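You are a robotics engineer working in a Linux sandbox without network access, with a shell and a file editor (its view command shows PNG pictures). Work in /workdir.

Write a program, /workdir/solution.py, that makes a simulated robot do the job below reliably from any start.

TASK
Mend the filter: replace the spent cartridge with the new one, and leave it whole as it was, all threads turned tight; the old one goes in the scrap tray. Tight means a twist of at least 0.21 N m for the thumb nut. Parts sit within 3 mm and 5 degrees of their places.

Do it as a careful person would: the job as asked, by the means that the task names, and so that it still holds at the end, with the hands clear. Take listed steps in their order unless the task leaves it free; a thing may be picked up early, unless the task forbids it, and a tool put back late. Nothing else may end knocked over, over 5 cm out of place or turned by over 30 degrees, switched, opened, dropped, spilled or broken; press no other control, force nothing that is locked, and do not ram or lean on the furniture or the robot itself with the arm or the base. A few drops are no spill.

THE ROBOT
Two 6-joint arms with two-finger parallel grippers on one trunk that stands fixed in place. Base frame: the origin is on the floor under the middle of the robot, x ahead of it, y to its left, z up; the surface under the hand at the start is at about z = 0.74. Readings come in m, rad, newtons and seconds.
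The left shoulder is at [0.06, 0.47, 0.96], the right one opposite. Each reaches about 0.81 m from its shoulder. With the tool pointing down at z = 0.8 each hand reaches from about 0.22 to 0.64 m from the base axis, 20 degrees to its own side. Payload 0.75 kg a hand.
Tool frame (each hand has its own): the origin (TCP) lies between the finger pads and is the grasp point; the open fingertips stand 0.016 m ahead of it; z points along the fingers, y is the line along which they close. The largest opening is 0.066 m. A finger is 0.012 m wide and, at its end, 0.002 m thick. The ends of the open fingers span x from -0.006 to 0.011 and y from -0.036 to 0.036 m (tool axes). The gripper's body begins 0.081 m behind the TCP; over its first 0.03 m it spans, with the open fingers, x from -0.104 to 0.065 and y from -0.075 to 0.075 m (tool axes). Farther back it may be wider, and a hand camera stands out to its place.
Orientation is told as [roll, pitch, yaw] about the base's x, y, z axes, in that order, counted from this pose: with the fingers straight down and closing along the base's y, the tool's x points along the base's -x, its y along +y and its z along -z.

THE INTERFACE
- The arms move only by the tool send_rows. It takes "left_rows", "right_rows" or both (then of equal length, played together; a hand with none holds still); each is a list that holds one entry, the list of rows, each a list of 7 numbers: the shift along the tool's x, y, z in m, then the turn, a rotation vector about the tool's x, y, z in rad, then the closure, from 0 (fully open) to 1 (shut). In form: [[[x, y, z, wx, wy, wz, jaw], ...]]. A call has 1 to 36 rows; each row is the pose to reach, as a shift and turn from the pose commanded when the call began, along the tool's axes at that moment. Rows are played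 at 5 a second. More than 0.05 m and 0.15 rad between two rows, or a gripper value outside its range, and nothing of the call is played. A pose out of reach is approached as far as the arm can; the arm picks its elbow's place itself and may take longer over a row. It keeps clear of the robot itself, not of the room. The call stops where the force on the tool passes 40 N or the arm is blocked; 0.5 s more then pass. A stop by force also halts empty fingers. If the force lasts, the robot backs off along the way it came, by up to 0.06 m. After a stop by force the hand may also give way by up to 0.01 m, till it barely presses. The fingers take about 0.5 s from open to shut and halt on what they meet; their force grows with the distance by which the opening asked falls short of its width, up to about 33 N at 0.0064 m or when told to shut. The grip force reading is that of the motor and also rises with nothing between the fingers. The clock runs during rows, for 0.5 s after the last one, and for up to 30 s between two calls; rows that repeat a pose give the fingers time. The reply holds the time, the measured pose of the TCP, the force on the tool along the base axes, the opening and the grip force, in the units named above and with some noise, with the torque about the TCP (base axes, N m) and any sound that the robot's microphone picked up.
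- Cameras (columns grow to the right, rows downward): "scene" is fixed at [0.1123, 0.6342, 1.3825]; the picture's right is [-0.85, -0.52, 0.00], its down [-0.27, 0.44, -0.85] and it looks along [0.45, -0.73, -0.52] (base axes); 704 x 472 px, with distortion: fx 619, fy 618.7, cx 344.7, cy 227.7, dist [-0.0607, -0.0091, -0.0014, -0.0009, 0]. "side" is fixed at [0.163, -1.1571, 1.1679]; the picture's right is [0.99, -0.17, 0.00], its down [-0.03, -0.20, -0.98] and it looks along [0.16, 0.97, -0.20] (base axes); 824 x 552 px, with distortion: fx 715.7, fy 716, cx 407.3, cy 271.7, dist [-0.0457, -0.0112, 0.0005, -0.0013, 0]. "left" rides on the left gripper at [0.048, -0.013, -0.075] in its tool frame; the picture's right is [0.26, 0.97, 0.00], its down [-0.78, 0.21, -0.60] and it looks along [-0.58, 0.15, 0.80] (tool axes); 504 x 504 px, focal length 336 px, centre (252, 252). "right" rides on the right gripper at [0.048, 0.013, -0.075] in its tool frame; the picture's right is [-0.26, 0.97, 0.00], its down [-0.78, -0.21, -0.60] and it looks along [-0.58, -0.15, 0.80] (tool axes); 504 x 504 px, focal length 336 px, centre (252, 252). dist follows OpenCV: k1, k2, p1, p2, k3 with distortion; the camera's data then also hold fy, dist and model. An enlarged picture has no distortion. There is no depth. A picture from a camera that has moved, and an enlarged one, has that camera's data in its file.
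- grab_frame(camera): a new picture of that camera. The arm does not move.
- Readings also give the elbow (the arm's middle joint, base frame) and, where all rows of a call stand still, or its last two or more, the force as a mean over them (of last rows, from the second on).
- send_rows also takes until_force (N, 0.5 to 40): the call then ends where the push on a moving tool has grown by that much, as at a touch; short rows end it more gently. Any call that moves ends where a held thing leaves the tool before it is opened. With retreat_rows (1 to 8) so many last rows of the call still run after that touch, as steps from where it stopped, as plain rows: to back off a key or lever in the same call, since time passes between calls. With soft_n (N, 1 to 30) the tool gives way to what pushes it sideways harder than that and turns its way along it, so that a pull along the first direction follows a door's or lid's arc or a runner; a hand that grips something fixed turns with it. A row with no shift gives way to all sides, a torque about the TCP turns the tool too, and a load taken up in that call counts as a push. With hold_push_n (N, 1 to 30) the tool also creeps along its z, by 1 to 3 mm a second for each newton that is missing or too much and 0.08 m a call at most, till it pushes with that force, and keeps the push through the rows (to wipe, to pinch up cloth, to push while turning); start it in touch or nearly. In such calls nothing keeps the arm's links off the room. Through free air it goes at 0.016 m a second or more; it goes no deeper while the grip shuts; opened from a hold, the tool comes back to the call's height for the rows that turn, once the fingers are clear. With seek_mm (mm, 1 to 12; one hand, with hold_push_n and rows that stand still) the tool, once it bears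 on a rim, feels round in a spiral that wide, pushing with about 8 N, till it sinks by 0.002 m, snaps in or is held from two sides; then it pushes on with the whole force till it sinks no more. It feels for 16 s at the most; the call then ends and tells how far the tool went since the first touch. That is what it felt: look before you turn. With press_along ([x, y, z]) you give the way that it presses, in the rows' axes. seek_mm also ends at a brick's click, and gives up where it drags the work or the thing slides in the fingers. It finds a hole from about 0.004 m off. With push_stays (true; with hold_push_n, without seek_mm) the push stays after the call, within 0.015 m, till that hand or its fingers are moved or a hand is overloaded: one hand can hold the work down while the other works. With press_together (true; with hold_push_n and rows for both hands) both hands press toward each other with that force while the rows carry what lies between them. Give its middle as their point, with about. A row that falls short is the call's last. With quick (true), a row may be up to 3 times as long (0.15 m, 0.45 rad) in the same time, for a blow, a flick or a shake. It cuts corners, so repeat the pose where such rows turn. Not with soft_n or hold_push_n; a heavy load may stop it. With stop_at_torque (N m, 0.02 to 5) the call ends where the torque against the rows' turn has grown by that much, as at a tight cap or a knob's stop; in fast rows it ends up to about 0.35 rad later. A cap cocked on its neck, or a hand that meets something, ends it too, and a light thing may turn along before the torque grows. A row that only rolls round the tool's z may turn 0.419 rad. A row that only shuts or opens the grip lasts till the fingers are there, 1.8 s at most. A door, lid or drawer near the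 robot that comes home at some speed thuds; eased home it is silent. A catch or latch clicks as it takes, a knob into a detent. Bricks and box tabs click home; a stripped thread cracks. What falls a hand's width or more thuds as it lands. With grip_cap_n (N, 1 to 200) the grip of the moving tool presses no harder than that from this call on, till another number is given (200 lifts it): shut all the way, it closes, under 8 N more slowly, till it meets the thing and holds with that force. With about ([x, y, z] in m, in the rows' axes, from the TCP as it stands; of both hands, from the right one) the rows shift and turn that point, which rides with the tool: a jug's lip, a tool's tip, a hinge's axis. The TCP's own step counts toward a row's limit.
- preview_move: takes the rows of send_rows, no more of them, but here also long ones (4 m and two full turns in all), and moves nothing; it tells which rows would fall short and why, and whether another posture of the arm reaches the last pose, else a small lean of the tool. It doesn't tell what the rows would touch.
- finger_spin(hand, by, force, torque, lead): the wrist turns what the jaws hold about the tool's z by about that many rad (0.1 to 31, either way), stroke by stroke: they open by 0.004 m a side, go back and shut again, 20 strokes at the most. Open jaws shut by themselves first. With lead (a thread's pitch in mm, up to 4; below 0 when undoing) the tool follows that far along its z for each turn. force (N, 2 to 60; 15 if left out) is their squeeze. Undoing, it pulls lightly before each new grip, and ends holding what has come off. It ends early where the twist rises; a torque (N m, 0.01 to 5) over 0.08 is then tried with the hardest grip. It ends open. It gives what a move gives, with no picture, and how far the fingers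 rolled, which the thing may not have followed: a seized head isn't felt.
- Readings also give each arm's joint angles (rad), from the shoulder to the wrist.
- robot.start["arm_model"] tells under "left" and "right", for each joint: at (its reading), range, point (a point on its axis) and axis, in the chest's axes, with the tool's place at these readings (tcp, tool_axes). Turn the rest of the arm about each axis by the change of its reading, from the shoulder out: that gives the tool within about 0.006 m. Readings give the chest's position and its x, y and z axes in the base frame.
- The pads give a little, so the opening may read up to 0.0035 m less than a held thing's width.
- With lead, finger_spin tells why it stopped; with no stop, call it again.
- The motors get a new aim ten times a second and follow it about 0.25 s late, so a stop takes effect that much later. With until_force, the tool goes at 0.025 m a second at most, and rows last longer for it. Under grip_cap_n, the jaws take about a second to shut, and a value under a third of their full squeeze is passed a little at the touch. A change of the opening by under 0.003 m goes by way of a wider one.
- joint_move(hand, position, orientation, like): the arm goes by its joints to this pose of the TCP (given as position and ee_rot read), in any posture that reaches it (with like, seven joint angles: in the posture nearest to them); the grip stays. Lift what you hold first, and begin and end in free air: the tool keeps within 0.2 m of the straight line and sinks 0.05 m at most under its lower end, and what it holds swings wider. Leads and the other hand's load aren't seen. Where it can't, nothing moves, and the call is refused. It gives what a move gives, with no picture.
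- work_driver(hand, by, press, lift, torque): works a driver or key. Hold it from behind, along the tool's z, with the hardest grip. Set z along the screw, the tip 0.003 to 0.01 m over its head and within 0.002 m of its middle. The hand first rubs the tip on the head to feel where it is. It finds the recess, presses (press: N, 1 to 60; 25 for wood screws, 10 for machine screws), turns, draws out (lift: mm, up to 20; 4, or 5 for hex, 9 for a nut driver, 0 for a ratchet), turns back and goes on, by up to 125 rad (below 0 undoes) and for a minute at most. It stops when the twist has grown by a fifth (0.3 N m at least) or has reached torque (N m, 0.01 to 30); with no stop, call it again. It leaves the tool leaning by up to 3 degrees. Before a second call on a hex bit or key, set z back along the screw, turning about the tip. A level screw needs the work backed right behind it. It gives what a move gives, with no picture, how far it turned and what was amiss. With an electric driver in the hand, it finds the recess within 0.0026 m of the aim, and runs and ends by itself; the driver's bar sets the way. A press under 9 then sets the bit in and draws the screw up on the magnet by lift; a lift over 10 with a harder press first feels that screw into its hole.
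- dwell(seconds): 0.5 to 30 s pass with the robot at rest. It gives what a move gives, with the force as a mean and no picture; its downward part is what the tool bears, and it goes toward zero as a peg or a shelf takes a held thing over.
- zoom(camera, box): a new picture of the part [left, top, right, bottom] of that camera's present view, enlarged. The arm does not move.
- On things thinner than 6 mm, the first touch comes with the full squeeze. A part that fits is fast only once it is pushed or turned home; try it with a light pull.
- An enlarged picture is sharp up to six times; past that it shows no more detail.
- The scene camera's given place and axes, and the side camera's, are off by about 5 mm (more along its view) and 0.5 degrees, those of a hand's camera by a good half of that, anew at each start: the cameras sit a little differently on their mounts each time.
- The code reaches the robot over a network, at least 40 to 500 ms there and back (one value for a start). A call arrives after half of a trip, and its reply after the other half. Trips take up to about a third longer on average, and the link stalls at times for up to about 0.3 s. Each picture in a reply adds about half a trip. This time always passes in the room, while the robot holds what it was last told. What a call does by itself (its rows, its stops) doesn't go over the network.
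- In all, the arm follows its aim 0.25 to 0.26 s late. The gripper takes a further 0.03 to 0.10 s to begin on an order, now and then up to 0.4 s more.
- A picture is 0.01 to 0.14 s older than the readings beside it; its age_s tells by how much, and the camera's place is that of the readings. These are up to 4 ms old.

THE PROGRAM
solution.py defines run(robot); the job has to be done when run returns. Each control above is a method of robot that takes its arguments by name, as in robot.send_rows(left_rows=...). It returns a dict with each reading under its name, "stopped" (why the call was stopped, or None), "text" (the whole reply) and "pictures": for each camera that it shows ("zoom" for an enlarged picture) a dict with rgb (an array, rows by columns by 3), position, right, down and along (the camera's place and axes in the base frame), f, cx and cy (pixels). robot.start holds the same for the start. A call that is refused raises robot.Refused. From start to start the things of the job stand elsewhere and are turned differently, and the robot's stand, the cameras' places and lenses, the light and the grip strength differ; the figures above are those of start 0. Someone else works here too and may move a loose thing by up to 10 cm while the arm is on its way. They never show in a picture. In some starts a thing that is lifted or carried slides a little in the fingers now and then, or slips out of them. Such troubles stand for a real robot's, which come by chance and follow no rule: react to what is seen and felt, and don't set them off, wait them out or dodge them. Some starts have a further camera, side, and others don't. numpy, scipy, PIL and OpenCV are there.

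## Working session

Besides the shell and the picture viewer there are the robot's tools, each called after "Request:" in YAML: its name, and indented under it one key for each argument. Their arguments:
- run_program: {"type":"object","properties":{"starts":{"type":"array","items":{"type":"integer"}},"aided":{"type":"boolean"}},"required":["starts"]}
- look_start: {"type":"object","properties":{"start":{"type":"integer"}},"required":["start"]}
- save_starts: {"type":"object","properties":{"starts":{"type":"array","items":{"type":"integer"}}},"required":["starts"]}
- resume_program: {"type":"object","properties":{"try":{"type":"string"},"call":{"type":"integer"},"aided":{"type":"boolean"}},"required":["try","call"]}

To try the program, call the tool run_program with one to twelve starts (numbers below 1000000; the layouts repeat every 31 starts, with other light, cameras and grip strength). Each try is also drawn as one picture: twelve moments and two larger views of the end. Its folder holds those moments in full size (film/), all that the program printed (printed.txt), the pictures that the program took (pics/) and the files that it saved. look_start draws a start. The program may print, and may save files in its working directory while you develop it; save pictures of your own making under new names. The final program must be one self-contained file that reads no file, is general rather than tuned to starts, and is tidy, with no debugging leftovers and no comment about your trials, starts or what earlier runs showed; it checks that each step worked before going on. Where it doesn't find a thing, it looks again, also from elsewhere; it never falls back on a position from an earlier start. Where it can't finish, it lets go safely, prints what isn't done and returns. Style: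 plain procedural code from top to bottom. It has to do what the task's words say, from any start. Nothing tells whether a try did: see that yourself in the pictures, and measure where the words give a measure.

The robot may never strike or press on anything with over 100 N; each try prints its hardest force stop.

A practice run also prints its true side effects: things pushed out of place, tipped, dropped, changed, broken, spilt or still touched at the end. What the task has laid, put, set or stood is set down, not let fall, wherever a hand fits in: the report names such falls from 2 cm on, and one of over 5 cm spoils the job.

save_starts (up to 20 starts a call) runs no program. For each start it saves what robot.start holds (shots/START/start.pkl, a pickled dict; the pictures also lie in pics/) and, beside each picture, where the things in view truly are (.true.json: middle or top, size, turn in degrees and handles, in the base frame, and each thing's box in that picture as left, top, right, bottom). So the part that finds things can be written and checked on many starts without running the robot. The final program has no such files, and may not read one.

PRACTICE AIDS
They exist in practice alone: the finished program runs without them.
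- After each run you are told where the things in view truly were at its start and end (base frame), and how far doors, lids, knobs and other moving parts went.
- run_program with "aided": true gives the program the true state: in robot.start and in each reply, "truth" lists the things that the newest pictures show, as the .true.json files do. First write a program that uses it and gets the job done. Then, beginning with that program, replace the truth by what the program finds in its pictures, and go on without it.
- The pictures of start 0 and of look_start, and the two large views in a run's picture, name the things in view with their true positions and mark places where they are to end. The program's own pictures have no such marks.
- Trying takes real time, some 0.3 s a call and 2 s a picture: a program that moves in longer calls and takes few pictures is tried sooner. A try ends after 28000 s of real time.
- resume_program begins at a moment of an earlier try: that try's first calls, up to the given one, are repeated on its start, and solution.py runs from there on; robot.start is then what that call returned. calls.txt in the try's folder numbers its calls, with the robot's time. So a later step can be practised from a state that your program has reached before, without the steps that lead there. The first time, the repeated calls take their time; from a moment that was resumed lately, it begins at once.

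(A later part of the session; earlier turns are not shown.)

Request:
run_program:
  starts: [8,0,1,5,4,18]
  aided: true

```text
start 8: the program ran to its end; ended at 383 s after 195 calls; force stops 0; side effects: none; picture: runs/012_start8/film.png
truly, at the start (base frame, m): new cartridge middle [0.301, 0.159, 0.787], turned -8.0 degrees; filter bell middle [0.433, 0.07, 0.822], turned -90.0 degrees; thumb nut middle [0.433, 0.07, 0.884], turned -90.0 degrees; spent cartridge middle [0.433, 0.07, 0.817], turned -90.0 degrees; scrap top [0.423, -0.145, 0.744], turned -90.0 degrees; scrap tray middle [0.423, -0.145, 0.754], turned -90.0 degrees; plunger knob middle [0.353, 0.425, 0.752], turned -90.0 degrees; locking collar middle [0.448, 0.425, 0.751], turned -90.0 degrees
truly, at the end (base frame, m): new cartridge middle [0.433, 0.07, 0.817], turned -2.0 degrees; filter bell middle [0.434, 0.07, 0.822], turned -92.0 degrees; thumb nut middle [0.433, 0.07, 0.884], turned 102.0 degrees; spent cartridge middle [0.436, -0.133, 0.791], turned -104.0 degrees; scrap top [0.423, -0.145, 0.744], turned -90.0 degrees; plunger knob middle [0.353, 0.425, 0.752], turned -90.0 degrees; locking collar middle [0.448, 0.425, 0.751], turned -90.0 degrees; cane sugar box middle [0.348, -0.512, 0.755], turned 3.0 degrees; plunger knob middle [0.353, 0.52, 0.752], turned -90.0 degrees; shipping label middle [0.531, -0.492, 0.815], turned -90.0 degrees; scrap tray middle [0.423, -0.145, 0.754], turned -90.0 degrees; spout middle [0.552, 0.437, 0.787], turned -90.0 degrees; locking collar middle [0.448, 0.52, 0.751], turned -90.0 degrees; spout middle [0.552, 0.493, 0.787], turned -90.0 degrees; label feeder middle [0.564, -0.492, 0.777], turned -90.0 degrees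; drip coffee box middle [0.348, -0.607, 0.761], turned -2.0 degrees
0.16  0.05]
      TRUE nut [0.0, 0.0, 152.0] yaw 128.0 tilt 0 mine-true [-0.8, 0.4, 0.5] t 301.3
== mark nut_on call 171 t 301.3
  on 0 [-0.8, 0.6, 161.0] q7 -2.69 w 0.0309 [-1.1   0.7   3.7   0.17 -0.05  0.02]
      TRUE nut [0.0, 0.0, 151.0] yaw -25.0 tilt 0 mine-true [-0.8, 0.4, 1.5] t 303.3
  on 1 [-0.0, 0.4, 162.4] q7 -2.69 w 0.0309 [ 0.5  -0.6   8.3   0.21  0.14  0.04]
      TRUE nut [0.0, 0.0, 150.0] yaw 27.0 tilt 0 mine-true [-0.8, 0.4, 2.5] t 312.6
  on 2 [2.4, -0.3, 164.6] q7 -2.69 w 0.0290 [ 2.   -1.5   1.4   0.12 -0.01  0.05]
      TRUE nut [0.0, 0.0, 149.0] yaw 93.0 tilt 0 mine-true [-0.8, 0.4, 3.5] t 323.1
  on 3 [-0.2, 0.5, 165.7] q7 -2.69 w 0.0290 [ 0.    0.   10.4   0.33  0.11  0.05]
      TRUE nut [0.0, 0.0, 148.0] yaw 139.0 tilt 0 mine-true [-0.8, 0.4, 4.5] t 332.3
  on 4 [0.2, 0.3, 165.7] q7 -2.69 w 0.0292 [-1.6   1.    2.1   0.13  0.12  0.04]
      TRUE nut [0.0, 0.0, 147.0] yaw -175.0 tilt 0 mine-true [-0.8, 0.4, 5.5] t 341.9
  on 5 [0.4, 0.4, 165.0] q7 -2.69 w 0.0289 [-2.2   1.3   3.6   0.14  0.16  0.01]
      TRUE nut [0.0, 0.0, 146.0] yaw -130.0 tilt 0 mine-true [-0.8, 0.4, 6.5] t 351.9
  on 6 [0.1, 0.4, 165.5] q7 -2.69 w 0.0290 [-1.8   2.8   3.2  -0.02  0.2   0.06]
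      TRUE nut [0.0, 0.0, 145.0] yaw -85.0 tilt 0 mine-true [-0.8, 0.4, 7.5] t 361.1
STOP stopped in row 9 (left hand): the torque grew by the amount asked; the commanded pose is now the measured one 369.4
  on 7 [-1.4, 1.8, 166.7] q7 -0.09 w 0.0293 [-0.8   1.    0.   -0.11 -0.08 -0.26]
      TRUE nut [0.0, 0.0, 144.0] yaw 102.0 tilt 0 mine-true [-0.8, 0.4, 8.5] t 369.4
== mark snug call 186 t 369.4
  tight [-1.5, 1.8, 166.7] q7 -0.084 w 0.0292 [ 1.8  -1.26  1.08 -0.11  0.2  -0.24]
      TRUE nut [0.0, 0.0, 144.0] yaw 103.0 tilt 0 mine-true [-0.8, 0.4, 8.5] t 370.7
  tight [-1.5, 1.8, 166.7] q7 -0.082 w 0.0292 [ 2.2  -2.52  2.1   0.12  0.08  0.1 ]
      TRUE nut [0.0, 0.0, 144.0] yaw 103.0 tilt 0 mine-true [-0.8, 0.4, 8.5] t 371.9
  tight [-1.5, 1.8, 166.6] q7 -0.111 w 0.0287 [ 1.61 -2.98  2.14  0.16  0.02  0.22]
      TRUE nut [0.0, 0.0, 144.0] yaw 103.0 tilt 0 mine-true [-0.8, 0.4, 8.5] t 373.1
  tight [-1.6, 2.0, 166.6] q7 -0.140 w 0.0286 [-0.55  0.11 -1.01  0.17  0.09  0.31]
      TRUE nut [0.0, 0.0, 144.0] yaw 103.0 tilt 0 mine-true [-0.8, 0.4, 8.5] t 374.3
  tight [-1.5, 1.8, 166.6] q7 -0.173 w 0.0286 [ 0.92 -2.05  1.41 -0.08  0.    0.39]
      TRUE nut [0.0, 0.0, 144.0] yaw 102.0 tilt 0 mine-true [-0.8, 0.4, 8.5] t 375.5
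twist 0.39
== mark step6 call 195 t 383.1

start 0: the program crashed; ended at 74 s after 47 calls; force stops 0; side effects: none; picture: runs/012_start0/film.png
truly, at the start (base frame, m): new cartridge middle [0.347, 0.113, 0.787], turned -116.0 degrees; filter bell middle [0.433, 0.02, 0.822], turned -90.0 degrees; thumb nut middle [0.433, 0.02, 0.884], turned -90.0 degrees; spent cartridge middle [0.433, 0.02, 0.817], turned -90.0 degrees; scrap top [0.423, -0.195, 0.744], turned -90.0 degrees; scrap tray middle [0.423, -0.195, 0.754], turned -90.0 degrees; plunger knob middle [0.353, 0.375, 0.752], turned -90.0 degrees
truly, at the end (base frame, m): new cartridge middle [0.347, 0.113, 0.787], turned -116.0 degrees; filter bell middle [0.433, 0.02, 0.822], turned -90.0 degrees; thumb nut middle [0.433, 0.02, 0.886], turned -10.0 degrees; spent cartridge middle [0.433, 0.02, 0.817], turned -90.0 degrees; scrap top [0.423, -0.195, 0.744], turned -90.0 degrees; leaflet middle [0.68, 0.088, 0.873], turned -81.0 degrees; scrap tray middle [0.423, -0.195, 0.754], turned -90.0 degrees; locking collar middle [0.448, 0.375, 0.751], turned -90.0 degrees; plunger knob middle [0.353, 0.375, 0.752], turned -90.0 degrees; spout middle [0.552, 0.387, 0.787], turned -90.0 degrees; cane sugar box middle [0.348, -0.562, 0.755], turned 3.0 degrees; shipping label middle [0.531, -0.542, 0.815], turned -90.0 degrees; spout holder middle [0.578, 0.415, 0.752], turned -90.0 degrees; spout middle [0.552, 0.443, 0.787], turned -90.0 degrees; label feeder middle [0.564, -0.542, 0.777], turned -90.0 degrees; drip coffee box middle [0.348, -0.657, 0.761], turned -2.0 degrees
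lter None 0 0
filter [447.3, 25.5, 737.7] 0.56 482
  hand right fix [14.4, 2.4, 2.8, 26.3, 20.5, 6.4] match 0.50 447
mount right [1.2, 4.1, -4.6, 0.8, -0.1, -2.7] 0.79
  hand right fix [0.1, -0.1, -0.0, 0.2, 0.3, 0.6] match 0.50 447
[-3.7, -2.7, -2.6, 33.6, -2.8, -14.0, 17.4, -1.5, 0.4]
  candidate new [343.8, 128.8, 740.0] 0.89
  see new [1.5, -3.2, 0.7, 3.4, 5.0] match 0.67 346
  candidate tray [440.0, -160.0, 740.0] 0.84
  candidate tray [436.7, -198.3, 740.0] 0.94
  hand left fix [7.9, 5.7, 2.3, 15.9, 1.2, 1.0] match 0.52 424
mount left [0.2, 0.2, 1.2, -0.5, 0.2, 1.3] 0.87
  hand left fix [0.1, -0.4, 0.1, 0.1, -0.0, -0.8] match 0.52 425
[-2.0, -2.7, -1.2, -9.9, 16.7, 0.2, 7.8, 1.2, 0.9]
{'base': [445.8, 26.8, 740.0], 'spent': [445.8, 26.8, 770.0], 'bell': [445.8, 26.8, 770.0], 'nut': [445.8, 26.8, 874.0], 'new': [345.3, 125.6, 740.0], 'tray': [436.7, -198.3, 740.0]}
== mark step0 call 30 t 37.4
spot [49.2, 168.2, 0.0] margins [15.0, 234.7, 136.0, 15.3, 15.1, 237.6]
  hand left fix [3.9, 2.6, -0.6, -2.6, -0.4, 3.2] match 0.53 378
  hand left fix [0.2, -0.5, -0.3, -1.7, 1.0, -1.0] match 0.53 369
  undo 0 [-0.6, 0.6, 156.0] 154.4 w 0.0283 [ -0.25   0.31 -12.44   0.14   0.32  -0.04]
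      TRUE nut [0.0, 0.0, 146.0] yaw -146.0 tilt 0 mine-true [0.0, 0.0, -1.5] t 58.6
  undo 1 [-0.7, -0.5, 158.1] 156.8 w 0.0288 [  8.93 -10.73  -0.97   0.15  -0.12  -0.05]
      TRUE nut [0.0, 0.0, 147.0] yaw 166.0 tilt 0 mine-true [0.0, 0.0, -2.5] t 67.7
  grip nut [-0.6, -0.0, 1.9, -0.1, 0.3] match 0.53 75 w 0.0287
      TRUE nut [0.0, 0.0, 146.0] yaw 14.0 tilt 0 mine-true [-0.6, -0.1, 0.4] t 72.1
STOP stopped in row 6 (left hand): the held thing left the tool; the commanded pose is now the measured one 74.2
Traceback (most recent call last):
  File "solution.py", line 1212, in run
    try: job(Counter(robot))
         ~~~^^^^^^^^^^^^^^^^
  File "solution.py", line 1207, in job
    step(S)
    ~~~~^^^
  File "solution.py", line 1159, in remove_nut
    set_down(S, hand, place)
    ~~~~~~~~^^^^^^^^^^^^^^^^
  File "solution.py", line 987, in set_down
    carry(S, hand, place)
    ~~~~~^^^^^^^^^^^^^^^^
  File "solution.py", line 967, in carry
    return check_grip(S, hand)
  File "solution.py", line 906, in check_grip
    raise Slipped(name)
<run_path>.Slipped: nut

start 1: the program crashed; ended at 86 s after 61 calls; force stops 2, the hardest at 40 N; side effects: none; picture: runs/012_start1/film.png
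truly, at the start (base frame, m): new cartridge middle [0.356, 0.128, 0.787], turned -97.0 degrees; filter bell middle [0.433, -0.03, 0.822], turned -90.0 degrees; thumb nut middle [0.433, -0.03, 0.884], turned -90.0 degrees; spent cartridge middle [0.433, -0.03, 0.817], turned -90.0 degrees; scrap top [0.423, -0.245, 0.744], turned -90.0 degrees; scrap tray middle [0.423, -0.245, 0.754], turned -90.0 degrees; plunger knob middle [0.353, 0.325, 0.752], turned -90.0 degrees; locking collar middle [0.448, 0.325, 0.751], turned -90.0 degrees; spout middle [0.552, 0.337, 0.787], turned -90.0 degrees; plunger knob middle [0.353, 0.42, 0.752], turned -90.0 degrees; locking collar middle [0.448, 0.42, 0.751], turned -90.0 degrees; spout middle [0.552, 0.393, 0.787], turned -90.0 degrees
truly, at the end (base frame, m): new cartridge middle [0.356, 0.128, 0.787], turned -97.0 degrees; filter bell middle [0.433, -0.031, 0.822], turned -87.0 degrees; thumb nut middle [0.433, -0.03, 0.885], turned 43.0 degrees; spent cartridge middle [0.433, -0.03, 0.817], turned -90.0 degrees; scrap top [0.423, -0.245, 0.744], turned -90.0 degrees; plunger knob middle [0.353, 0.325, 0.752], turned -90.0 degrees; scrap tray middle [0.423, -0.245, 0.754], turned -90.0 degrees; plunger knob middle [0.353, 0.42, 0.752], turned -90.0 degrees; locking collar middle [0.448, 0.325, 0.751], turned -90.0 degrees; leaflet middle [0.715, -0.06, 0.873], turned -96.0 degrees; locking collar middle [0.448, 0.42, 0.751], turned -90.0 degrees; spout middle [0.552, 0.337, 0.787], turned -90.0 degrees; spout middle [0.552, 0.393, 0.787], turned -90.0 degrees; spout holder middle [0.578, 0.365, 0.752], turned -90.0 degrees
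 158.4 w 0.0286 [ 2.11  3.58 -4.13 -0.23 -0.16 -0.01]
      TRUE nut [0.0, 0.0, 146.0] yaw -139.0 tilt 0 mine-true [0.0, 0.0, -1.5] t 53.8
  grip nut [0.4, 0.0, 3.0, 7.2, -25.5] match 0.49 76 w 0.0285
      TRUE nut [0.0, 0.0, 146.0] yaw -112.0 tilt 0 mine-true [0.2, -0.1, 1.5] t 57.1
STOP stopped in row 8 (right hand): the force on the tool passed its limit at 40 N (the readings are from after the stop); the commanded pose is now the measured one 64.1
  grip nut [0.7, 1.2, -2.8, -1.8, -29.7] match 0.50 82 w 0.0286
      TRUE nut [0.0, 0.0, 145.0] yaw 62.0 tilt 0 mine-true [0.2, -0.4, -0.4] t 64.1
STOP stopped in row 4 (right hand): the force on the tool passed its limit at 40 N (the readings are from after the stop); the commanded pose is now the measured one 65.6
  grip nut [0.5, 0.0, 0.0, -0.3, 6.7] match 0.05 80 w 0.0281
  grip nut [-5.4, -6.3, 2.5, 48.3, -42.3] match 0.49 76 w 0.0281
      TRUE nut [0.0, 0.0, 145.0] yaw 62.0 tilt 0 mine-true [-1.0, -0.8, 1.3] t 65.6
STOP stopped in row 10 (right hand): the held thing left the tool; the commanded pose is now the measured one 68.3
  down [119.0, 96.8, 131.3] [-3.2  -4.8   0.1   0.03 -0.1  -0.02]
  see nut [4.1, -5.1, 2.1, 0.3, -1.0] match 0.19 128
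      TRUE nut [0.0, 0.0, 145.0] yaw 43.0 tilt 0 mine-true [-12.3, -10.1, -3.2] t 72.0
== mark step1 call 50 t 72.0
spot [-131.3, -61.9, 0.0] margins [15.0, 173.6, 319.1, 15.1, 105.4, 60.5, 44.8]
  hand right fix [-0.5, -1.0, 0.9, 1.6, -0.3, -1.0] match 0.55 409
  see bell [-0.9, -1.2, 0.9, -1.6, 2.6] match 0.53 214
  see bell [0.2, -0.1, 0.4, -1.2, 2.3] match 0.56 170
      TRUE bell [0.0, 0.0, 82.0] yaw -90.0 tilt 0 mine-true [-0.7, -1.3, 1.3] t 83.6
STOP stopped in row 9 (right hand): the held thing left the tool; the commanded pose is now the measured one 85.8
Traceback (most recent call last):
  File "solution.py", line 1212, in run
    try: job(Counter(robot))
         ~~~^^^^^^^^^^^^^^^^
  File "solution.py", line 1207, in job
    step(S)
    ~~~~^^^
  File "solution.py", line 1169, in remove_bell
    pick(S, hand, 'bell', tilt)
    ~~~~^^^^^^^^^^^^^^^^^^^^^^^
  File "solution.py", line 953, in pick
    check_grip(S, hand)
    ~~~~~~~~~~^^^^^^^^^
  File "solution.py", line 906, in check_grip
    raise Slipped(name)
<run_path>.Slipped: bell

start 5: the program ran to its end; ended at 386 s after 198 calls; force stops 0; side effects: none; picture: runs/012_start5/film.png
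truly, at the start (base frame, m): new cartridge middle [0.449, 0.383, 0.787], turned 120.0 degrees; filter bell middle [0.433, 0.12, 0.822], turned -90.0 degrees; thumb nut middle [0.433, 0.12, 0.884], turned -90.0 degrees; spent cartridge middle [0.433, 0.12, 0.817], turned -90.0 degrees; scrap top [0.423, -0.095, 0.744], turned -90.0 degrees; scrap tray middle [0.423, -0.095, 0.754], turned -90.0 degrees; plunger knob middle [0.353, 0.475, 0.752], turned -90.0 degrees; locking collar middle [0.448, 0.475, 0.751], turned -90.0 degrees; spout middle [0.552, 0.487, 0.787], turned -90.0 degrees; spout middle [0.552, 0.543, 0.787], turned -90.0 degrees; plunger knob middle [0.353, 0.57, 0.752], turned -90.0 degrees; locking collar middle [0.448, 0.57, 0.751], turned -90.0 degrees; leaflet middle [0.713, 0.194, 0.873], turned -84.0 degrees; spout holder middle [0.578, 0.515, 0.752], turned -90.0 degrees
truly, at the end (base frame, m): new cartridge middle [0.433, 0.12, 0.817], turned 90.0 degrees; filter bell middle [0.434, 0.12, 0.822], turned -90.0 degrees; thumb nut middle [0.433, 0.12, 0.884], turned 123.0 degrees; spent cartridge middle [0.442, -0.082, 0.791], turned -101.0 degrees; scrap top [0.423, -0.095, 0.744], turned -90.0 degrees; cane sugar box middle [0.348, -0.462, 0.755], turned 3.0 degrees; shipping label middle [0.531, -0.442, 0.815], turned -90.0 degrees; locking collar middle [0.448, 0.475, 0.751], turned -90.0 degrees; spout middle [0.552, 0.487, 0.787], turned -90.0 degrees; scrap tray middle [0.423, -0.095, 0.754], turned -90.0 degrees; label feeder middle [0.564, -0.442, 0.777], turned -90.0 degrees; drip coffee box middle [0.348, -0.557, 0.761], turned -2.0 degrees; spout middle [0.552, 0.543, 0.787], turned -90.0 degrees; cocoa tin middle [0.468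, -0.567, 0.76], turned -90.0 degrees; spout holder middle [0.578, 0.515, 0.752], turned -90.0 degrees; leaflet middle [0.713, 0.194, 0.873], turned -84.0 degrees
   6.1   0.22 -0.02 -0.01]
      TRUE nut [0.0, 0.0, 150.0] yaw 54.0 tilt 0 mine-true [-2.1, -1.1, 2.3] t 311.3
  on 2 [-1.3, -1.1, 165.1] q7 -2.69 w 0.0290 [-1.8   1.1   2.7   0.18  0.05  0.01]
      TRUE nut [0.0, 0.0, 149.0] yaw 101.0 tilt 0 mine-true [-2.1, -1.1, 3.3] t 320.7
  on 3 [-2.0, -1.1, 166.3] q7 -2.69 w 0.0292 [-2.9   1.7   3.7   0.17  0.04  0.03]
      TRUE nut [0.0, 0.0, 148.0] yaw 144.0 tilt 0 mine-true [-2.1, -1.1, 4.3] t 332.6
  on 4 [-1.3, -1.2, 165.9] q7 -2.69 w 0.0291 [-4.5   1.7   8.9   0.12 -0.06  0.04]
      TRUE nut [0.0, 0.0, 147.0] yaw -172.0 tilt 0 mine-true [-2.1, -1.1, 5.3] t 342.6
  on 5 [-1.2, -0.9, 166.1] q7 -2.70 w 0.0291 [-3.7   1.    2.3   0.2  -0.02  0.01]
      TRUE nut [0.0, 0.0, 146.0] yaw -127.0 tilt 0 mine-true [-2.1, -1.1, 6.3] t 352.2
  on 6 [-1.0, -1.2, 166.1] q7 -2.69 w 0.0289 [-2.1  1.1  5.2  0.2  0.1  0. ]
      TRUE nut [0.0, 0.0, 145.0] yaw -82.0 tilt 0 mine-true [-2.1, -1.1, 7.3] t 361.7
STOP stopped in row 8 (left hand): the torque grew by the amount asked; the commanded pose is now the measured one 369.8
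  on 7 [-3.1, 0.1, 166.5] q7 0.26 w 0.0300 [ 3.   -1.1   4.    0.03  0.06 -0.26]
      TRUE nut [0.0, 0.0, 144.0] yaw 123.0 tilt 0 mine-true [-2.1, -1.1, 8.3] t 369.8
== mark snug call 187 t 369.8
  tight [-3.3, -0.0, 166.5] q7 0.279 w 0.0295 [ 1.06 -0.51  0.88 -0.03 -0.05 -0.21]
      TRUE nut [0.0, 0.0, 144.0] yaw 124.0 tilt 0 mine-true [-2.1, -1.1, 8.3] t 371.2
  tight [-3.4, -0.1, 166.5] q7 0.278 w 0.0295 [-0.7   0.62 -0.14 -0.14 -0.11  0.02]
      TRUE nut [0.0, 0.0, 144.0] yaw 124.0 tilt 0 mine-true [-2.1, -1.1, 8.3] t 372.4
  tight [-3.8, -0.1, 166.5] q7 0.244 w 0.0291 [-1.62  1.13  0.19 -0.09 -0.04  0.12]
      TRUE nut [0.0, 0.0, 144.0] yaw 124.0 tilt 0 mine-true [-2.1, -1.1, 8.3] t 373.6
  tight [-4.0, 0.1, 166.3] q7 0.208 w 0.0286 [-1.98  1.6   0.1   0.04 -0.08  0.17]
      TRUE nut [0.0, 0.0, 144.0] yaw 124.0 tilt 0 mine-true [-2.1, -1.1, 8.3] t 374.7
  tight [-4.1, 0.2, 166.5] q7 0.175 w 0.0286 [-1.52  1.06  0.36 -0.01 -0.03  0.16]
      TRUE nut [0.0, 0.0, 144.0] yaw 124.0 tilt 0 mine-true [-2.1, -1.1, 8.3] t 375.9
  tight [-4.0, 0.2, 166.4] q7 0.152 w 0.0285 [-0.28 -0.36  0.19  0.01  0.09  0.25]
      TRUE nut [0.0, 0.0, 144.0] yaw 123.0 tilt 0 mine-true [-2.1, -1.1, 8.3] t 377.2
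  tight [-3.7, -0.1, 166.4] q7 0.112 w 0.0285 [ 1.21 -1.84  1.43  0.09  0.06  0.35]
      TRUE nut [0.0, 0.0, 144.0] yaw 123.0 tilt 0 mine-true [-2.1, -1.1, 8.3] t 378.4
twist 0.35
== mark step6 call 198 t 385.9

start 4: the program crashed; ended at 55 s after 41 calls; force stops 1, the hardest at 40 N; side effects: none; picture: runs/012_start4/film.png
truly, at the start (base frame, m): new cartridge middle [0.478, 0.342, 0.787], turned 87.0 degrees; filter bell middle [0.483, 0.07, 0.822], turned -90.0 degrees; thumb nut middle [0.483, 0.07, 0.884], turned -90.0 degrees; spent cartridge middle [0.483, 0.07, 0.817], turned -90.0 degrees; scrap top [0.473, -0.145, 0.744], turned -90.0 degrees; scrap tray middle [0.473, -0.145, 0.754], turned -90.0 degrees; plunger knob middle [0.403, 0.425, 0.752], turned -90.0 degrees; locking collar middle [0.498, 0.425, 0.751], turned -90.0 degrees; plunger knob middle [0.403, 0.52, 0.752], turned -90.0 degrees; spout middle [0.602, 0.437, 0.787], turned -90.0 degrees
truly, at the end (base frame, m): new cartridge middle [0.478, 0.342, 0.787], turned 87.0 degrees; filter bell middle [0.483, 0.071, 0.822], turned -91.0 degrees; thumb nut middle [0.483, 0.07, 0.885], turned 68.0 degrees; spent cartridge middle [0.483, 0.07, 0.817], turned -90.0 degrees; scrap top [0.473, -0.145, 0.744], turned -90.0 degrees; scrap tray middle [0.473, -0.145, 0.754], turned -90.0 degrees; cane sugar box middle [0.398, -0.512, 0.755], turned 3.0 degrees; locking collar middle [0.498, 0.425, 0.751], turned -90.0 degrees; plunger knob middle [0.403, 0.425, 0.752], turned -90.0 degrees; shipping label middle [0.581, -0.492, 0.815], turned -90.0 degrees; spout middle [0.602, 0.437, 0.787], turned -90.0 degrees; leaflet middle [0.831, 0.181, 0.873],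 turned -79.0 degrees; drip coffee box middle [0.398, -0.607, 0.761], turned -2.0 degrees; spout holder middle [0.628, 0.465, 0.752], turned -90.0 degrees; label feeder middle [0.614, -0.492, 0.777], turned -90.0 degrees; spout middle [0.602, 0.493, 0.787], turned -90.0 degrees
0, 0.0, -0.0, 0.1, 0.1, 0.3] match 0.53 471
[5.1, -5.1, -3.8, 21.0, -16.9, -56.9, -4.0, -1.7, 0.2]
  candidate new [717.5, 75.0, 740.0] 0.59
  see new [-3.6, 7.9, -0.7, -4.8, -2.4] match 0.16 284
  candidate new [610.0, 162.5, 740.0] 0.55
  see new [-5.2, 15.8, 5.4, -30.1, -16.8] match 0.40 159
  candidate tray [479.0, -127.0, 740.0] 0.88
  hand left fix [-3.6, 6.5, 1.2, 21.8, -17.5, -41.9] match 0.55 444
mount left [-0.7, 0.1, -3.7, -0.6, 0.3, 0.5] 0.86
  hand left fix [0.4, -0.1, -0.1, -0.4, 0.3, 1.4] match 0.56 444
[2.4, -1.7, -0.2, -26.6, 3.7, -32.0, -5.5, 3.1, 0.2]
{'base': [479.8, 75.3, 740.0], 'spent': [479.8, 75.3, 770.0], 'bell': [479.8, 75.3, 770.0], 'nut': [479.8, 75.3, 874.0], 'new': [604.8, 178.3, 740.0], 'tray': [479.0, -127.0, 740.0]}
== mark step0 call 26 t 30.0
spot [-59.8, 164.7, 0.0] margins [28.4, 147.1, 398.6, 15.2, 44.8, 211.7]
  hand left fix [-0.2, -1.3, -0.8, -1.2, 0.6, 6.7] match 0.51 398
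  hand left fix [-0.1, -0.1, -0.8, 3.5, 0.5, 0.6] match 0.50 376
  undo 0 [-0.0, 0.4, 158.1] 156.6 w 0.0286 [ 5.75 -4.33 -2.1  -0.21  0.18 -0.04]
      TRUE nut [0.0, 0.0, 146.0] yaw -139.0 tilt 0 mine-true [0.0, 0.0, -1.5] t 47.4
  grip nut [-0.6, 0.2, 0.9, 0.3, 6.2] match 0.56 75 w 0.0286
      TRUE nut [0.0, 0.0, 145.0] yaw 69.0 tilt 0 mine-true [-0.5, 0.2, 0.4] t 51.7
STOP stopped in row 4 (left hand): the force on the tool passed its limit at 40 N (the readings are from after the stop); the commanded pose is now the measured one 53.2
  grip nut [-0.8, -1.1, 7.5, -5.0, 5.4] match 0.22 68 w 0.0274
  grip nut [3.7, -4.7, 1.4, 40.3, 65.4] match 0.49 73 w 0.0274
      TRUE nut [0.0, 0.0, 145.0] yaw 70.0 tilt 0 mine-true [-2.9, 1.3, 2.9] t 53.2
STOP stopped in row 6 (left hand): the held thing left the tool; the commanded pose is now the measured one 55.0
Traceback (most recent call last):
  File "solution.py", line 1212, in run
    try: job(Counter(robot))
         ~~~^^^^^^^^^^^^^^^^
  File "solution.py", line 1207, in job
    step(S)
    ~~~~^^^
  File "solution.py", line 1159, in remove_nut
    set_down(S, hand, place)
    ~~~~~~~~^^^^^^^^^^^^^^^^
  File "solution.py", line 989, in set_down
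    check_grip(S, hand)
    ~~~~~~~~~~^^^^^^^^^
  File "solution.py", line 906, in check_grip
    raise Slipped(name)
<run_path>.Slipped: nut

start 18: the program crashed; ended at 60 s after 40 calls; force stops 0; side effects: none; picture: runs/012_start18/film.png
truly, at the start (base frame, m): new cartridge middle [0.281, 0.051, 0.787], turned 34.0 degrees; filter bell middle [0.383, -0.08, 0.822], turned -90.0 degrees; thumb nut middle [0.383, -0.08, 0.884], turned -90.0 degrees; spent cartridge middle [0.383, -0.08, 0.817], turned -90.0 degrees; scrap top [0.373, -0.295, 0.744], turned -90.0 degrees; scrap tray middle [0.373, -0.295, 0.754], turned -90.0 degrees; plunger knob middle [0.303, 0.275, 0.752], turned -90.0 degrees; locking collar middle [0.398, 0.275, 0.751], turned -90.0 degrees; spout middle [0.502, 0.287, 0.787], turned -90.0 degrees
truly, at the end (base frame, m): new cartridge middle [0.281, 0.051, 0.787], turned 34.0 degrees; filter bell middle [0.383, -0.08, 0.822], turned -90.0 degrees; thumb nut middle [0.383, -0.08, 0.886], turned -33.0 degrees; spent cartridge middle [0.383, -0.08, 0.817], turned -90.0 degrees; scrap top [0.373, -0.295, 0.744], turned -90.0 degrees; scrap tray middle [0.373, -0.295, 0.754], turned -90.0 degrees; plunger knob middle [0.303, 0.275, 0.752], turned -90.0 degrees; plunger knob middle [0.303, 0.37, 0.752], turned -90.0 degrees; locking collar middle [0.398, 0.275, 0.751], turned -90.0 degrees; locking collar middle [0.398, 0.37, 0.751], turned -90.0 degrees; spout middle [0.502, 0.343, 0.787], turned -90.0 degrees; spout middle [0.502, 0.287, 0.787], turned -90.0 degrees; leaflet middle [0.697, 0.022, 0.873], turned -106.0 degrees; spout holder middle [0.528, 0.315, 0.752], turned -90.0 degrees
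nt left [-1.2, -2.2, 4.3, -0.7, 0.1, 1.8] 0.82
mount right [0.2, 1.8, 0.0, -1.2, 0.4, 1.7] 0.85
filter [395.6, -75.7, 741.7] 0.63 496
  hand left fix [15.6, 11.3, 3.6, -1.4, 37.4, 50.0] match 0.56 432
mount left [-2.2, -2.0, 5.9, -0.6, -0.3, 1.8] 0.87
  hand left fix [0.8, -0.8, -1.9, -0.6, -0.3, -0.2] match 0.55 430
[-9.7, -3.0, -0.7, 31.3, 21.1, 38.3, 19.4, 7.6, -0.1]
  candidate new [293.8, 56.3, 740.0] 0.75
  see new [0.3, 1.1, 0.9, 0.3, -0.4] match 0.64 340
  candidate tray [385.5, -290.0, 740.0] 1.0
  hand right fix [13.7, 1.0, -1.0, -20.4, 3.3, 86.9] match 0.56 444
mount right [-0.6, 2.2, -0.9, -1.2, 0.3, 1.6] 0.88
  hand right fix [0.2, 0.8, 0.9, 0.0, -0.1, 0.7] match 0.56 445
[3.5, 2.1, 0.0, -8.5, 15.1, -81.3, 15.8, 4.2, 0.9]
{'base': [397.4, -74.4, 740.0], 'spent': [397.4, -74.4, 770.0], 'bell': [397.4, -74.4, 770.0], 'nut': [397.4, -74.4, 874.0], 'new': [294.1, 57.3, 740.0], 'tray': [385.5, -290.0, 740.0]}
== mark step0 call 26 t 31.0
spot [152.6, -150.6, 0.0] margins [14.9, 267.8, 36.6, 54.4, 231.1, 16.9]
  hand right fix [1.5, 0.2, -0.5, 3.5, 0.2, 0.3] match 0.53 415
  hand right fix [0.2, 0.3, -0.7, -2.9, 1.3, 0.3] match 0.52 373
  undo 0 [-0.3, 0.3, 160.4] 159.0 w 0.0287 [  0.88   1.62 -11.64  -0.1   -0.21  -0.03]
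      TRUE nut [0.0, 0.0, 146.0] yaw -140.0 tilt 0 mine-true [0.0, 0.0, -1.5] t 50.1
  undo 1 [-0.1, 0.7, 159.0] 157.5 w 0.0286 [  3.2    4.4  -15.6    0.22  -0.11  -0.18]
      TRUE nut [0.0, 0.0, 146.0] yaw -107.0 tilt 0 mine-true [0.0, 0.0, -1.5] t 54.3
  undo 2 [-0.1, 0.7, 158.7] 158.3 w 0.0305 [  5.3    5.8  -17.2    0.12  -0.05  -0.16]
      TRUE nut [0.0, 0.0, 146.0] yaw -35.0 tilt 0 mine-true [0.0, 0.0, -1.5] t 58.9
Traceback (most recent call last):
  File "solution.py", line 1212, in run
    try: job(Counter(robot))
         ~~~^^^^^^^^^^^^^^^^
  File "solution.py", line 1207, in job
    step(S)
    ~~~~^^^
  File "solution.py", line 1158, in remove_nut
    unscrew(S, hand)
    ~~~~~~~^^^^^^^^^
  File "solution.py", line 1077, in unscrew
    regrip(S, hand, -pull if stroke else 0.0, STROKE, pull)
    ~~~~~~^^^^^^^^^^^^^^^^^^^^^^^^^^^^^^^^^^^^^^^^^^^^^^^^^
  File "solution.py", line 1069, in regrip
    raise Unfinished('the fingers missed the thumb nut')
<run_path>.Unfinished: the fingers missed the thumb nut
```

```bash
cd /workdir && cat runs/012_start8/printed.txt | cut -c1-190 | head -150
```

```text
mount left [-1.9, -0.6, 3.4, 0.4, -0.1, -0.6] 0.82
mount right [0.8, -1.9, 0.2, -0.4, 0.6, 1.2] 0.8
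filter [427.3, 68.2, 737.4] 0.46 481
  hand right fix [-7.7, -5.6, 0.5, -6.3, 24.4, -27.0] match 0.57 443
mount right [-0.0, -1.7, 0.1, -1.2, 0.3, 2.3] 0.88
  hand right fix [0.3, 0.9, 0.1, 1.7, 0.4, -0.8] match 0.56 442
[-1.4, -1.0, 0.9, 17.0, 17.7, 26.3, -3.2, -3.1, 0.5]
  candidate new [300.0, 155.0, 740.0] 0.76
  see new [-3.4, 2.5, 0.9, -2.7, -0.1] match 0.77 227
  candidate tray [425.0, -137.5, 740.0] 0.9
  hand left fix [-7.9, 6.5, 1.8, -13.2, 42.3, 30.5] match 0.57 451
mount left [-2.5, -0.7, 3.0, 0.2, -0.0, -0.4] 0.89
  hand left fix [0.4, -0.4, 0.3, -0.4, -0.3, -0.4] match 0.56 451
[-2.3, -2.6, 0.0, 41.5, 20.5, 15.6, 0.2, 7.7, 1.0]
{'base': [426.2, 70.6, 740.0], 'spent': [426.2, 70.6, 770.0], 'bell': [426.2, 70.6, 770.0], 'nut': [426.2, 70.6, 874.0], 'new': [296.6, 157.5, 740.0], 'tray': [425.0, -137.5, 740.0]}
== mark step0 call 26 t 30.4
spot [43.8, 169.4, 0.0] margins [22.5, 190.1, 269.7, 15.0, 42.1, 220.2]
  hand left fix [1.3, -0.9, -0.5, -0.7, -0.3, 2.0] match 0.52 420
  hand left fix [0.2, -0.3, -0.7, 1.8, 0.8, 0.3] match 0.51 378
  undo 0 [-0.2, -0.4, 158.2] 156.7 w 0.0284 [ 2.070e+00 -1.930e+00 -1.153e+01 -3.000e-01  6.000e-02 -1.000e-02]
      TRUE nut [0.0, 0.0, 146.0] yaw -141.0 tilt 0 mine-true [0.0, 0.0, -1.5] t 47.5
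  undo 1 [-0.0, -0.6, 156.7] 154.1 w 0.0286 [  5.42  -5.85 -11.    -0.24   0.1   -0.05]
      TRUE nut [0.0, 0.0, 147.0] yaw 173.0 tilt 0 mine-true [0.0, 0.0, -2.5] t 56.5
  undo 2 [-0.4, 0.8, 155.7] 153.5 w 0.0287 [ 1.22e+00 -1.58e+00 -1.24e+01 -7.00e-02  2.00e-02 -1.00e-02]
      TRUE nut [0.0, 0.0, 148.0] yaw 129.0 tilt 0 mine-true [0.0, 0.0, -3.5] t 65.4
  undo 3 [-0.1, -0.2, 151.7] 151.0 w 0.0281 [ 2.38e+00 -2.33e+00 -1.78e+01 -2.50e-01 -1.00e-02 -5.00e-02]
      TRUE nut [0.0, 0.0, 149.0] yaw 79.0 tilt 0 mine-true [0.0, 0.0, -4.5] t 74.8
  undo 4 [-0.1, -0.3, 152.2] 151.7 w 0.0290 [  8.04  -8.33 -14.84  -0.28   0.29  -0.06]
      TRUE nut [0.0, 0.0, 150.0] yaw 29.0 tilt 0 mine-true [0.0, 0.0, -5.5] t 84.2
  undo 5 [-0.4, 0.0, 153.8] 153.1 w 0.0293 [  3.92  -3.1  -12.37  -0.21   0.    -0.06]
      TRUE nut [0.0, 0.0, 151.0] yaw -23.0 tilt 0 mine-true [0.0, 0.0, -6.5] t 93.2
  undo 6 [-0.5, 0.1, 158.2] 152.6 w 0.0294 [ 1.83 -1.64 -2.74 -0.1  -0.1  -0.02]
      TRUE nut [-1.0, 0.0, 156.0] yaw -75.0 tilt 1 mine-true [1.0, 0.0, -11.5] t 102.7
  grip nut [-2.7, 0.0, -2.6, -0.5, -7.8] match 0.03 112 w 0.0294
  grip nut [-13.7, -0.2, 1.5, -9.4, 7.6] match 0.20 114 w 0.0294
      TRUE nut [-1.0, 1.0, 180.0] yaw 130.0 tilt 3 mine-true [1.0, -1.0, -35.5] t 107.0
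  grip nut [-0.4, 0.1, 7.4, -7.6, 36.3] match 0.78 72 w 0.0294
      TRUE nut [42.0, 171.0, 185.0] yaw 148.0 tilt 3 mine-true [1.8, -0.6, 0.0] t 110.5
  grip nut [-0.2, -0.1, 0.3, -4.4, 2.9] match 0.64 72 w 0.0294
      TRUE nut [42.0, 169.0, 34.0] yaw 148.0 tilt 1 mine-true [1.7, -0.5, -0.0] t 113.6
  down [-0.9, 0.2, 4.2] [-7.6   5.   11.5  -0.09  0.21 -0.14]
  see nut [0.5, 1.3, -4.4, -1.1, -0.8] match 0.67 128
      TRUE nut [42.0, 171.0, 10.0] yaw 147.0 tilt 0 mine-true [1.0, -1.4, 4.7] t 119.7
== mark step1 call 57 t 119.7
spot [-121.2, -80.6, 0.0] margins [15.0, 258.9, 63.3, 15.5, 47.7, 35.1, 215.6]
  hand left fix [-1.6, 1.1, 0.5, -1.2, -3.1, -3.2] match 0.58 422
  see bell [-0.3, 0.3, 0.5, 0.1, -3.4] match 0.61 224
  see bell [-0.6, 0.3, 0.4, -0.3, -1.4] match 0.62 180
      TRUE bell [1.0, -1.0, 82.0] yaw -93.0 tilt 0 mine-true [-2.0, 1.6, 0.9] t 132.1
  grip bell [-0.0, -0.1, 0.3, -2.1, -1.2] match 0.59 168 w 0.0569
      TRUE bell [1.0, -1.0, 215.0] yaw -93.0 tilt 0 mine-true [-1.6, 1.6, 0.9] t 135.4
  grip bell [-0.0, -0.2, -0.4, -0.6, 0.6] match 0.67 168 w 0.0568
      TRUE bell [-119.0, -83.0, 217.0] yaw -109.0 tilt 0 mine-true [-3.0, 2.0, 0.7] t 138.6
  grip bell [0.1, -0.3, 0.3, -0.8, -0.1] match 0.67 165 w 0.0568
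      TRUE bell [-118.0, -81.0, 76.0] yaw -108.0 tilt 0 mine-true [-2.8, 2.0, 1.3] t 141.8
  down [-0.4, -0.9, 1.3] [-0.3   0.    2.7   0.07  0.11 -0.04]
  see bell [0.4, -0.1, -0.2, -1.3, 1.5] match 0.65 230
      TRUE bell [-119.0, -83.0, 52.0] yaw -108.0 tilt 0 mine-true [-2.6, 1.5, 1.3] t 147.9
== mark step2 call 75 t 147.9
  candidate tray [421.3, -166.2, 740.0] 0.82
  candidate tray [425.0, -135.0, 740.0] 0.91
  hand right fix [-1.5, -2.3, 0.0, 0.2, -5.6, 0.6] match 0.58 404
  see spent [-1.8, -1.2, 1.7, 10.1, -7.1] match 0.75 253
  see spent [-0.7, -0.0, 0.1, 8.4, -5.5] match 0.70 276
      TRUE spent [0.0, 0.0, 77.0] yaw -90.0 tilt 0 mine-true [-2.5, -1.3, 1.8] t 168.5
  grip spent [-0.5, -0.5, 0.2, -2.8, -6.4] match 0.76 235 w 0.0448
      TRUE spent [2.0, 2.0, 213.0] yaw -90.0 tilt 0 mine-true [-2.4, -3.0, 1.8] t 171.9
  grip spent [-0.1, 0.1, -0.0, 0.5, 0.6] match 0.77 235 w 0.0448
      TRUE spent [1.0, -206.0, 212.0] yaw -103.0 tilt 0 mine-true [-2.5, -2.5, 1.2] t 175.7
  grip spent [0.2, 0.2, -0.1, -0.3, -0.4] match 0.71 235 w 0.0448
      TRUE spent [1.0, -205.0, 72.0] yaw -104.0 tilt 0 mine-true [-2.6, -1.4, 1.3] t 178.9
  down [1.5, 1.5, 1.1] [ 0.5   0.   -0.6   0.01  0.03 -0.01]
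  see spent [0.7, -0.1, -0.6, 5.7, -6.8] match 0.70 281
      TRUE spent [3.0, -203.0, 51.0] yaw -104.0 tilt 0 mine-true [-2.7, -1.1, 1.1] t 185.0
== mark step3 call 98 t 185.0
  hand left fix [-0.1, 0.3, 1.5, -1.2, 0.8, 1.9] match 0.64 379
  see new [-1.9, 3.1, 2.0, -12.1, -10.5] match 0.58 326
  see new [-0.7, 0.6, 0.4, -3.5, -3.8] match 0.58 324
      TRUE new [-130.0, 89.0, 47.0] yaw -7.0 tilt 0 mine-true [-2.3, 1.6, 2.4] t 199.2
  grip new [0.8, 0.2, -0.1, 3.1, -10.4] match 0.59 234 w 0.0450
      TRUE new [-131.0, 89.0, 215.0] yaw -8.0 tilt 0 mine-true [-0.6, 2.1, 2.2] t 202.8
  grip new [-0.4, 0.0, 0.1, -1.1, 3.3] match 0.63 234 w 0.0450
      TRUE new [1.0, -1.0, 209.0] yaw -2.0 tilt 1 mine-true [-1.8, 1.1, 2.4] t 206.2
  grip new [-0.0, 0.3, 0.2, -0.3, 0.7] match 0.63 232 w 0.0450
      TRUE new [2.0, -1.0, 198.0] yaw -2.0 tilt 1 mine-true [-1.7, 1.4, 2.9] t 208.0
  past new 0.151 [-1.5, 2.7, 135.6] [ 1.   -0.7  -1.5   0.    0.02  0.  ]
      TRUE new [0.0, 1.0, 180.0] yaw -2.0 tilt 1 mine-true [-1.0, 1.5, 2.5] t 215.4
  grip new [-0.0, 0.2, -0.1, 0.4, -0.5] match 0.64 234 w 0.0450
      TRUE new [1.0, -2.0, 89.0] yaw -2.0 tilt 0 mine-true [-1.9, 1.6, 2.6] t 218.4
  past new 0.04 [0.0, 0.3, 32.6] [-0.3  -0.9   8.8   0.19  0.31  0.03]
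      TRUE new [1.0, -1.0, 77.0] yaw -2.0 tilt 1 mine-true [-1.1, 1.3, 2.6] t 225.8
  seat new [1.1, -1.0, 32.6] [-3.2   3.2  11.9   0.25  0.13  0.  ]
  see new [-1.8, 1.6, -0.8, -5.7, -6.6] match 0.66 274
      TRUE new [0.0, 0.0, 77.0] yaw -2.0 tilt 0 mine-true [0.7, -0.4, 3.1] t 233.0
seated True
== mark step4 call 127 t 233.0
  hand left fix [0.2, -0.8, -0.1, 4.4, 1.6, 0.7] match 0.60 408
  see bell [0.0, 0.1, 1.2, 1.5, 2.3] match 0.65 230
  see bell [-0.4, -0.1, 0.6, 0.6, 2.8] match 0.64 194
      TRUE bell [-118.0, -84.0, 53.0] yaw -108.0 tilt 0 mine-true [-3.6, 2.5, 1.9] t 243.0
  grip bell [1.1, -0.6, 0.7, -2.5, 0.4] match 0.68 166 w 0.0566
      TRUE bell [-119.0, -84.0, 214.0] yaw -108.0 tilt 0 mine-true [-2.1, 1.6, 2.7] t 246.7
  grip bell [-0.1, 0.3, -0.2, 0.4, -0.3] match 0.58 166 w 0.0566
      TRUE bell [2.0, 1.0, 220.0] yaw -92.0 tilt 0 mine-true [-1.6, 1.0, 2.2] t 249.9
  grip bell [0.0, 0.3, 0.1, 0.3, 0.3] match 0.59 167 w 0.0566
      TRUE bell [-1.0, -1.0, 180.0] yaw -93.0 tilt 0 mine-true [-1.9, 1.2, 2.0] t 252.3
  past bell 0.124 [-2.2, 1.2, 110.0] [-0.4  -0.8  -1.4   0.06  0.09 -0.01]
      TRUE bell [0.0, 0.0, 160.0] yaw -93.0 tilt 0 mine-true [-1.8, 1.0, 2.0] t 256.5
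  grip bell [0.2, 0.1, 0.3, 0.3, -1.0] match 0.60 166 w 0.0566
      TRUE bell [1.0, 0.0, 108.0] yaw -92.0 tilt 0 mine-true [-1.6, 1.0, 2.4] t 258.9
  past bell 0.054 [-0.8, 0.5, 39.0] [ 1.2  -2.4  -1.4   0.02  0.05  0.01]
      TRUE bell [1.0, -1.0, 88.0] yaw -92.0 tilt 1 mine-true [-1.5, 1.3, 3.0] t 263.0
  grip bell [1.5, -0.1, -0.1, 0.5, -18.7] match 0.57 167 w 0.0566
      TRUE bell [1.0, -1.0, 91.0] yaw -92.0 tilt 1 mine-true [-1.8, 0.8, 2.4] t 264.6
  past bell 0.038 [-0.2, -0.2, 32.2] [-3.80e+00  4.80e+00  1.01e+01  4.00e-02  1.80e-01  1.00e-02]
      TRUE bell [1.0, -1.0, 82.0] yaw -92.0 tilt 0 mine-true [-1.2, 0.8, 2.2] t 268.7
  seat bell [0.0, -0.6, 32.1] [-5.40e+00  5.80e+00  1.22e+01  1.50e-01  2.90e-01  1.00e-02]
  see bell [-0.3, 0.7, -0.5, 4.4, -0.3] match 0.60 225
      TRUE bell [1.0, 0.0, 82.0] yaw -92.0 tilt 0 mine-true [-1.6, -0.1, 2.2] t 275.9
seated True
== mark step5 call 155 t 275.9
  hand left fix [0.3, 0.1, -1.4, -1.5, -2.8, -0.8] match 0.60 405
  see nut [-0.6, 0.8, 0.7, 1.6, -1.9] match 0.68 128
  see nut [-0.1, -0.1, 0.3, 0.7, -2.2] match 0.53 128
      TRUE nut [42.0, 171.0, 11.0] yaw 147.0 tilt 1 mine-true [0.8, 0.6, 0.3] t 288.1
  grip nut [-0.6, 0.1, -0.1, 6.8, 1.2] match 0.76 76 w 0.0305
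      TRUE nut [42.0, 171.0, 176.0] yaw 147.0 tilt 1 mine-true [0.9, 1.0, 0.6] t 291.9
  grip nut [0.4, 0.3, 0.0, 3.2, -1.7] match 0.63 76 w 0.0305
      TRUE nut [-2.0, 0.0, 178.0] yaw 128.0 tilt 1 mine-true [-0.9, 0.8, 0.8] t 295.4
  grip nut [0.0, -0.4, 0.2, 2.8, 1.2] match 0.59 75 w 0.0305
      TRUE nut [0.0, 0.0, 167.0] yaw 129.0 tilt 1 mine-true [-1.4, 0.9, 0.2] t 297.2
  past nut 0.151 [-0.8, 0.4, 142.0] [ 1.4  -1.4   6.6   0.11  0.16  0.05]
      TRUE nut [0.0, 0.0, 152.0] yaw 128.0 tilt 0 mine-true [-0.8, 0.4, 0.5] t 301.3
== mark nut_on call 171 t 301.3
  on 0 [-0.8, 0.6, 161.0] q7 -2.69 w 0.0309 [-1.1   0.7   3.7   0.17 -0.05  0.02]
      TRUE nut [0.0, 0.0, 151.0] yaw -25.0 tilt 0 mine-true [-0.8, 0.4, 1.5] t 303.3
  on 1 [-0.0, 0.4, 162.4] q7 -2.69 w 0.0309 [ 0.5  -0.6   8.3   0.21  0.14  0.04]
      TRUE nut [0.0, 0.0, 150.0] yaw 27.0 tilt 0 mine-true [-0.8, 0.4, 2.5] t 312.6
  on 2 [2.4, -0.3, 164.6] q7 -2.69 w 0.0290 [ 2.   -1.5   1.4   0.12 -0.01  0.05]
      TRUE nut [0.0, 0.0, 149.0] yaw 93.0 tilt 0 mine-true [-0.8, 0.4, 3.5] t 323.1
  on 3 [-0.2, 0.5, 165.7] q7 -2.69 w 0.0290 [ 0.    0.   10.4   0.33  0.11  0.05]
      TRUE nut [0.0, 0.0, 148.0] yaw 139.0 tilt 0 mine-true [-0.8, 0.4, 4.5] t 332.3
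  on 4 [0.2, 0.3, 165.7] q7 -2.69 w 0.0292 [-1.6   1.    2.1   0.13  0.12  0.04]
      TRUE nut [0.0, 0.0, 147.0] yaw -175.0 tilt 0 mine-true [-0.8, 0.4, 5.5] t 341.9
  on 5 [0.4, 0.4, 165.0] q7 -2.69 w 0.0289 [-2.2   1.3   3.6   0.14  0.16  0.01]
      TRUE nut [0.0, 0.0, 146.0] yaw -130.0 tilt 0 mine-true [-0.8, 0.4, 6.5] t 351.9
  on 6 [0.1, 0.4, 165.5] q7 -2.69 w 0.0290 [-1.8   2.8   3.2  -0.02  0.2   0.06]
      TRUE nut [0.0, 0.0, 145.0] yaw -85.0 tilt 0 mine-true [-0.8, 0.4, 7.5] t 361.1
STOP stopped in row 9 (left hand): the torque grew by the amount asked; the commanded pose is now the measured one 369.4
  on 7 [-1.4, 1.8, 166.7] q7 -0.09 w 0.0293 [-0.8   1.    0.   -0.11 -0.08 -0.26]
```

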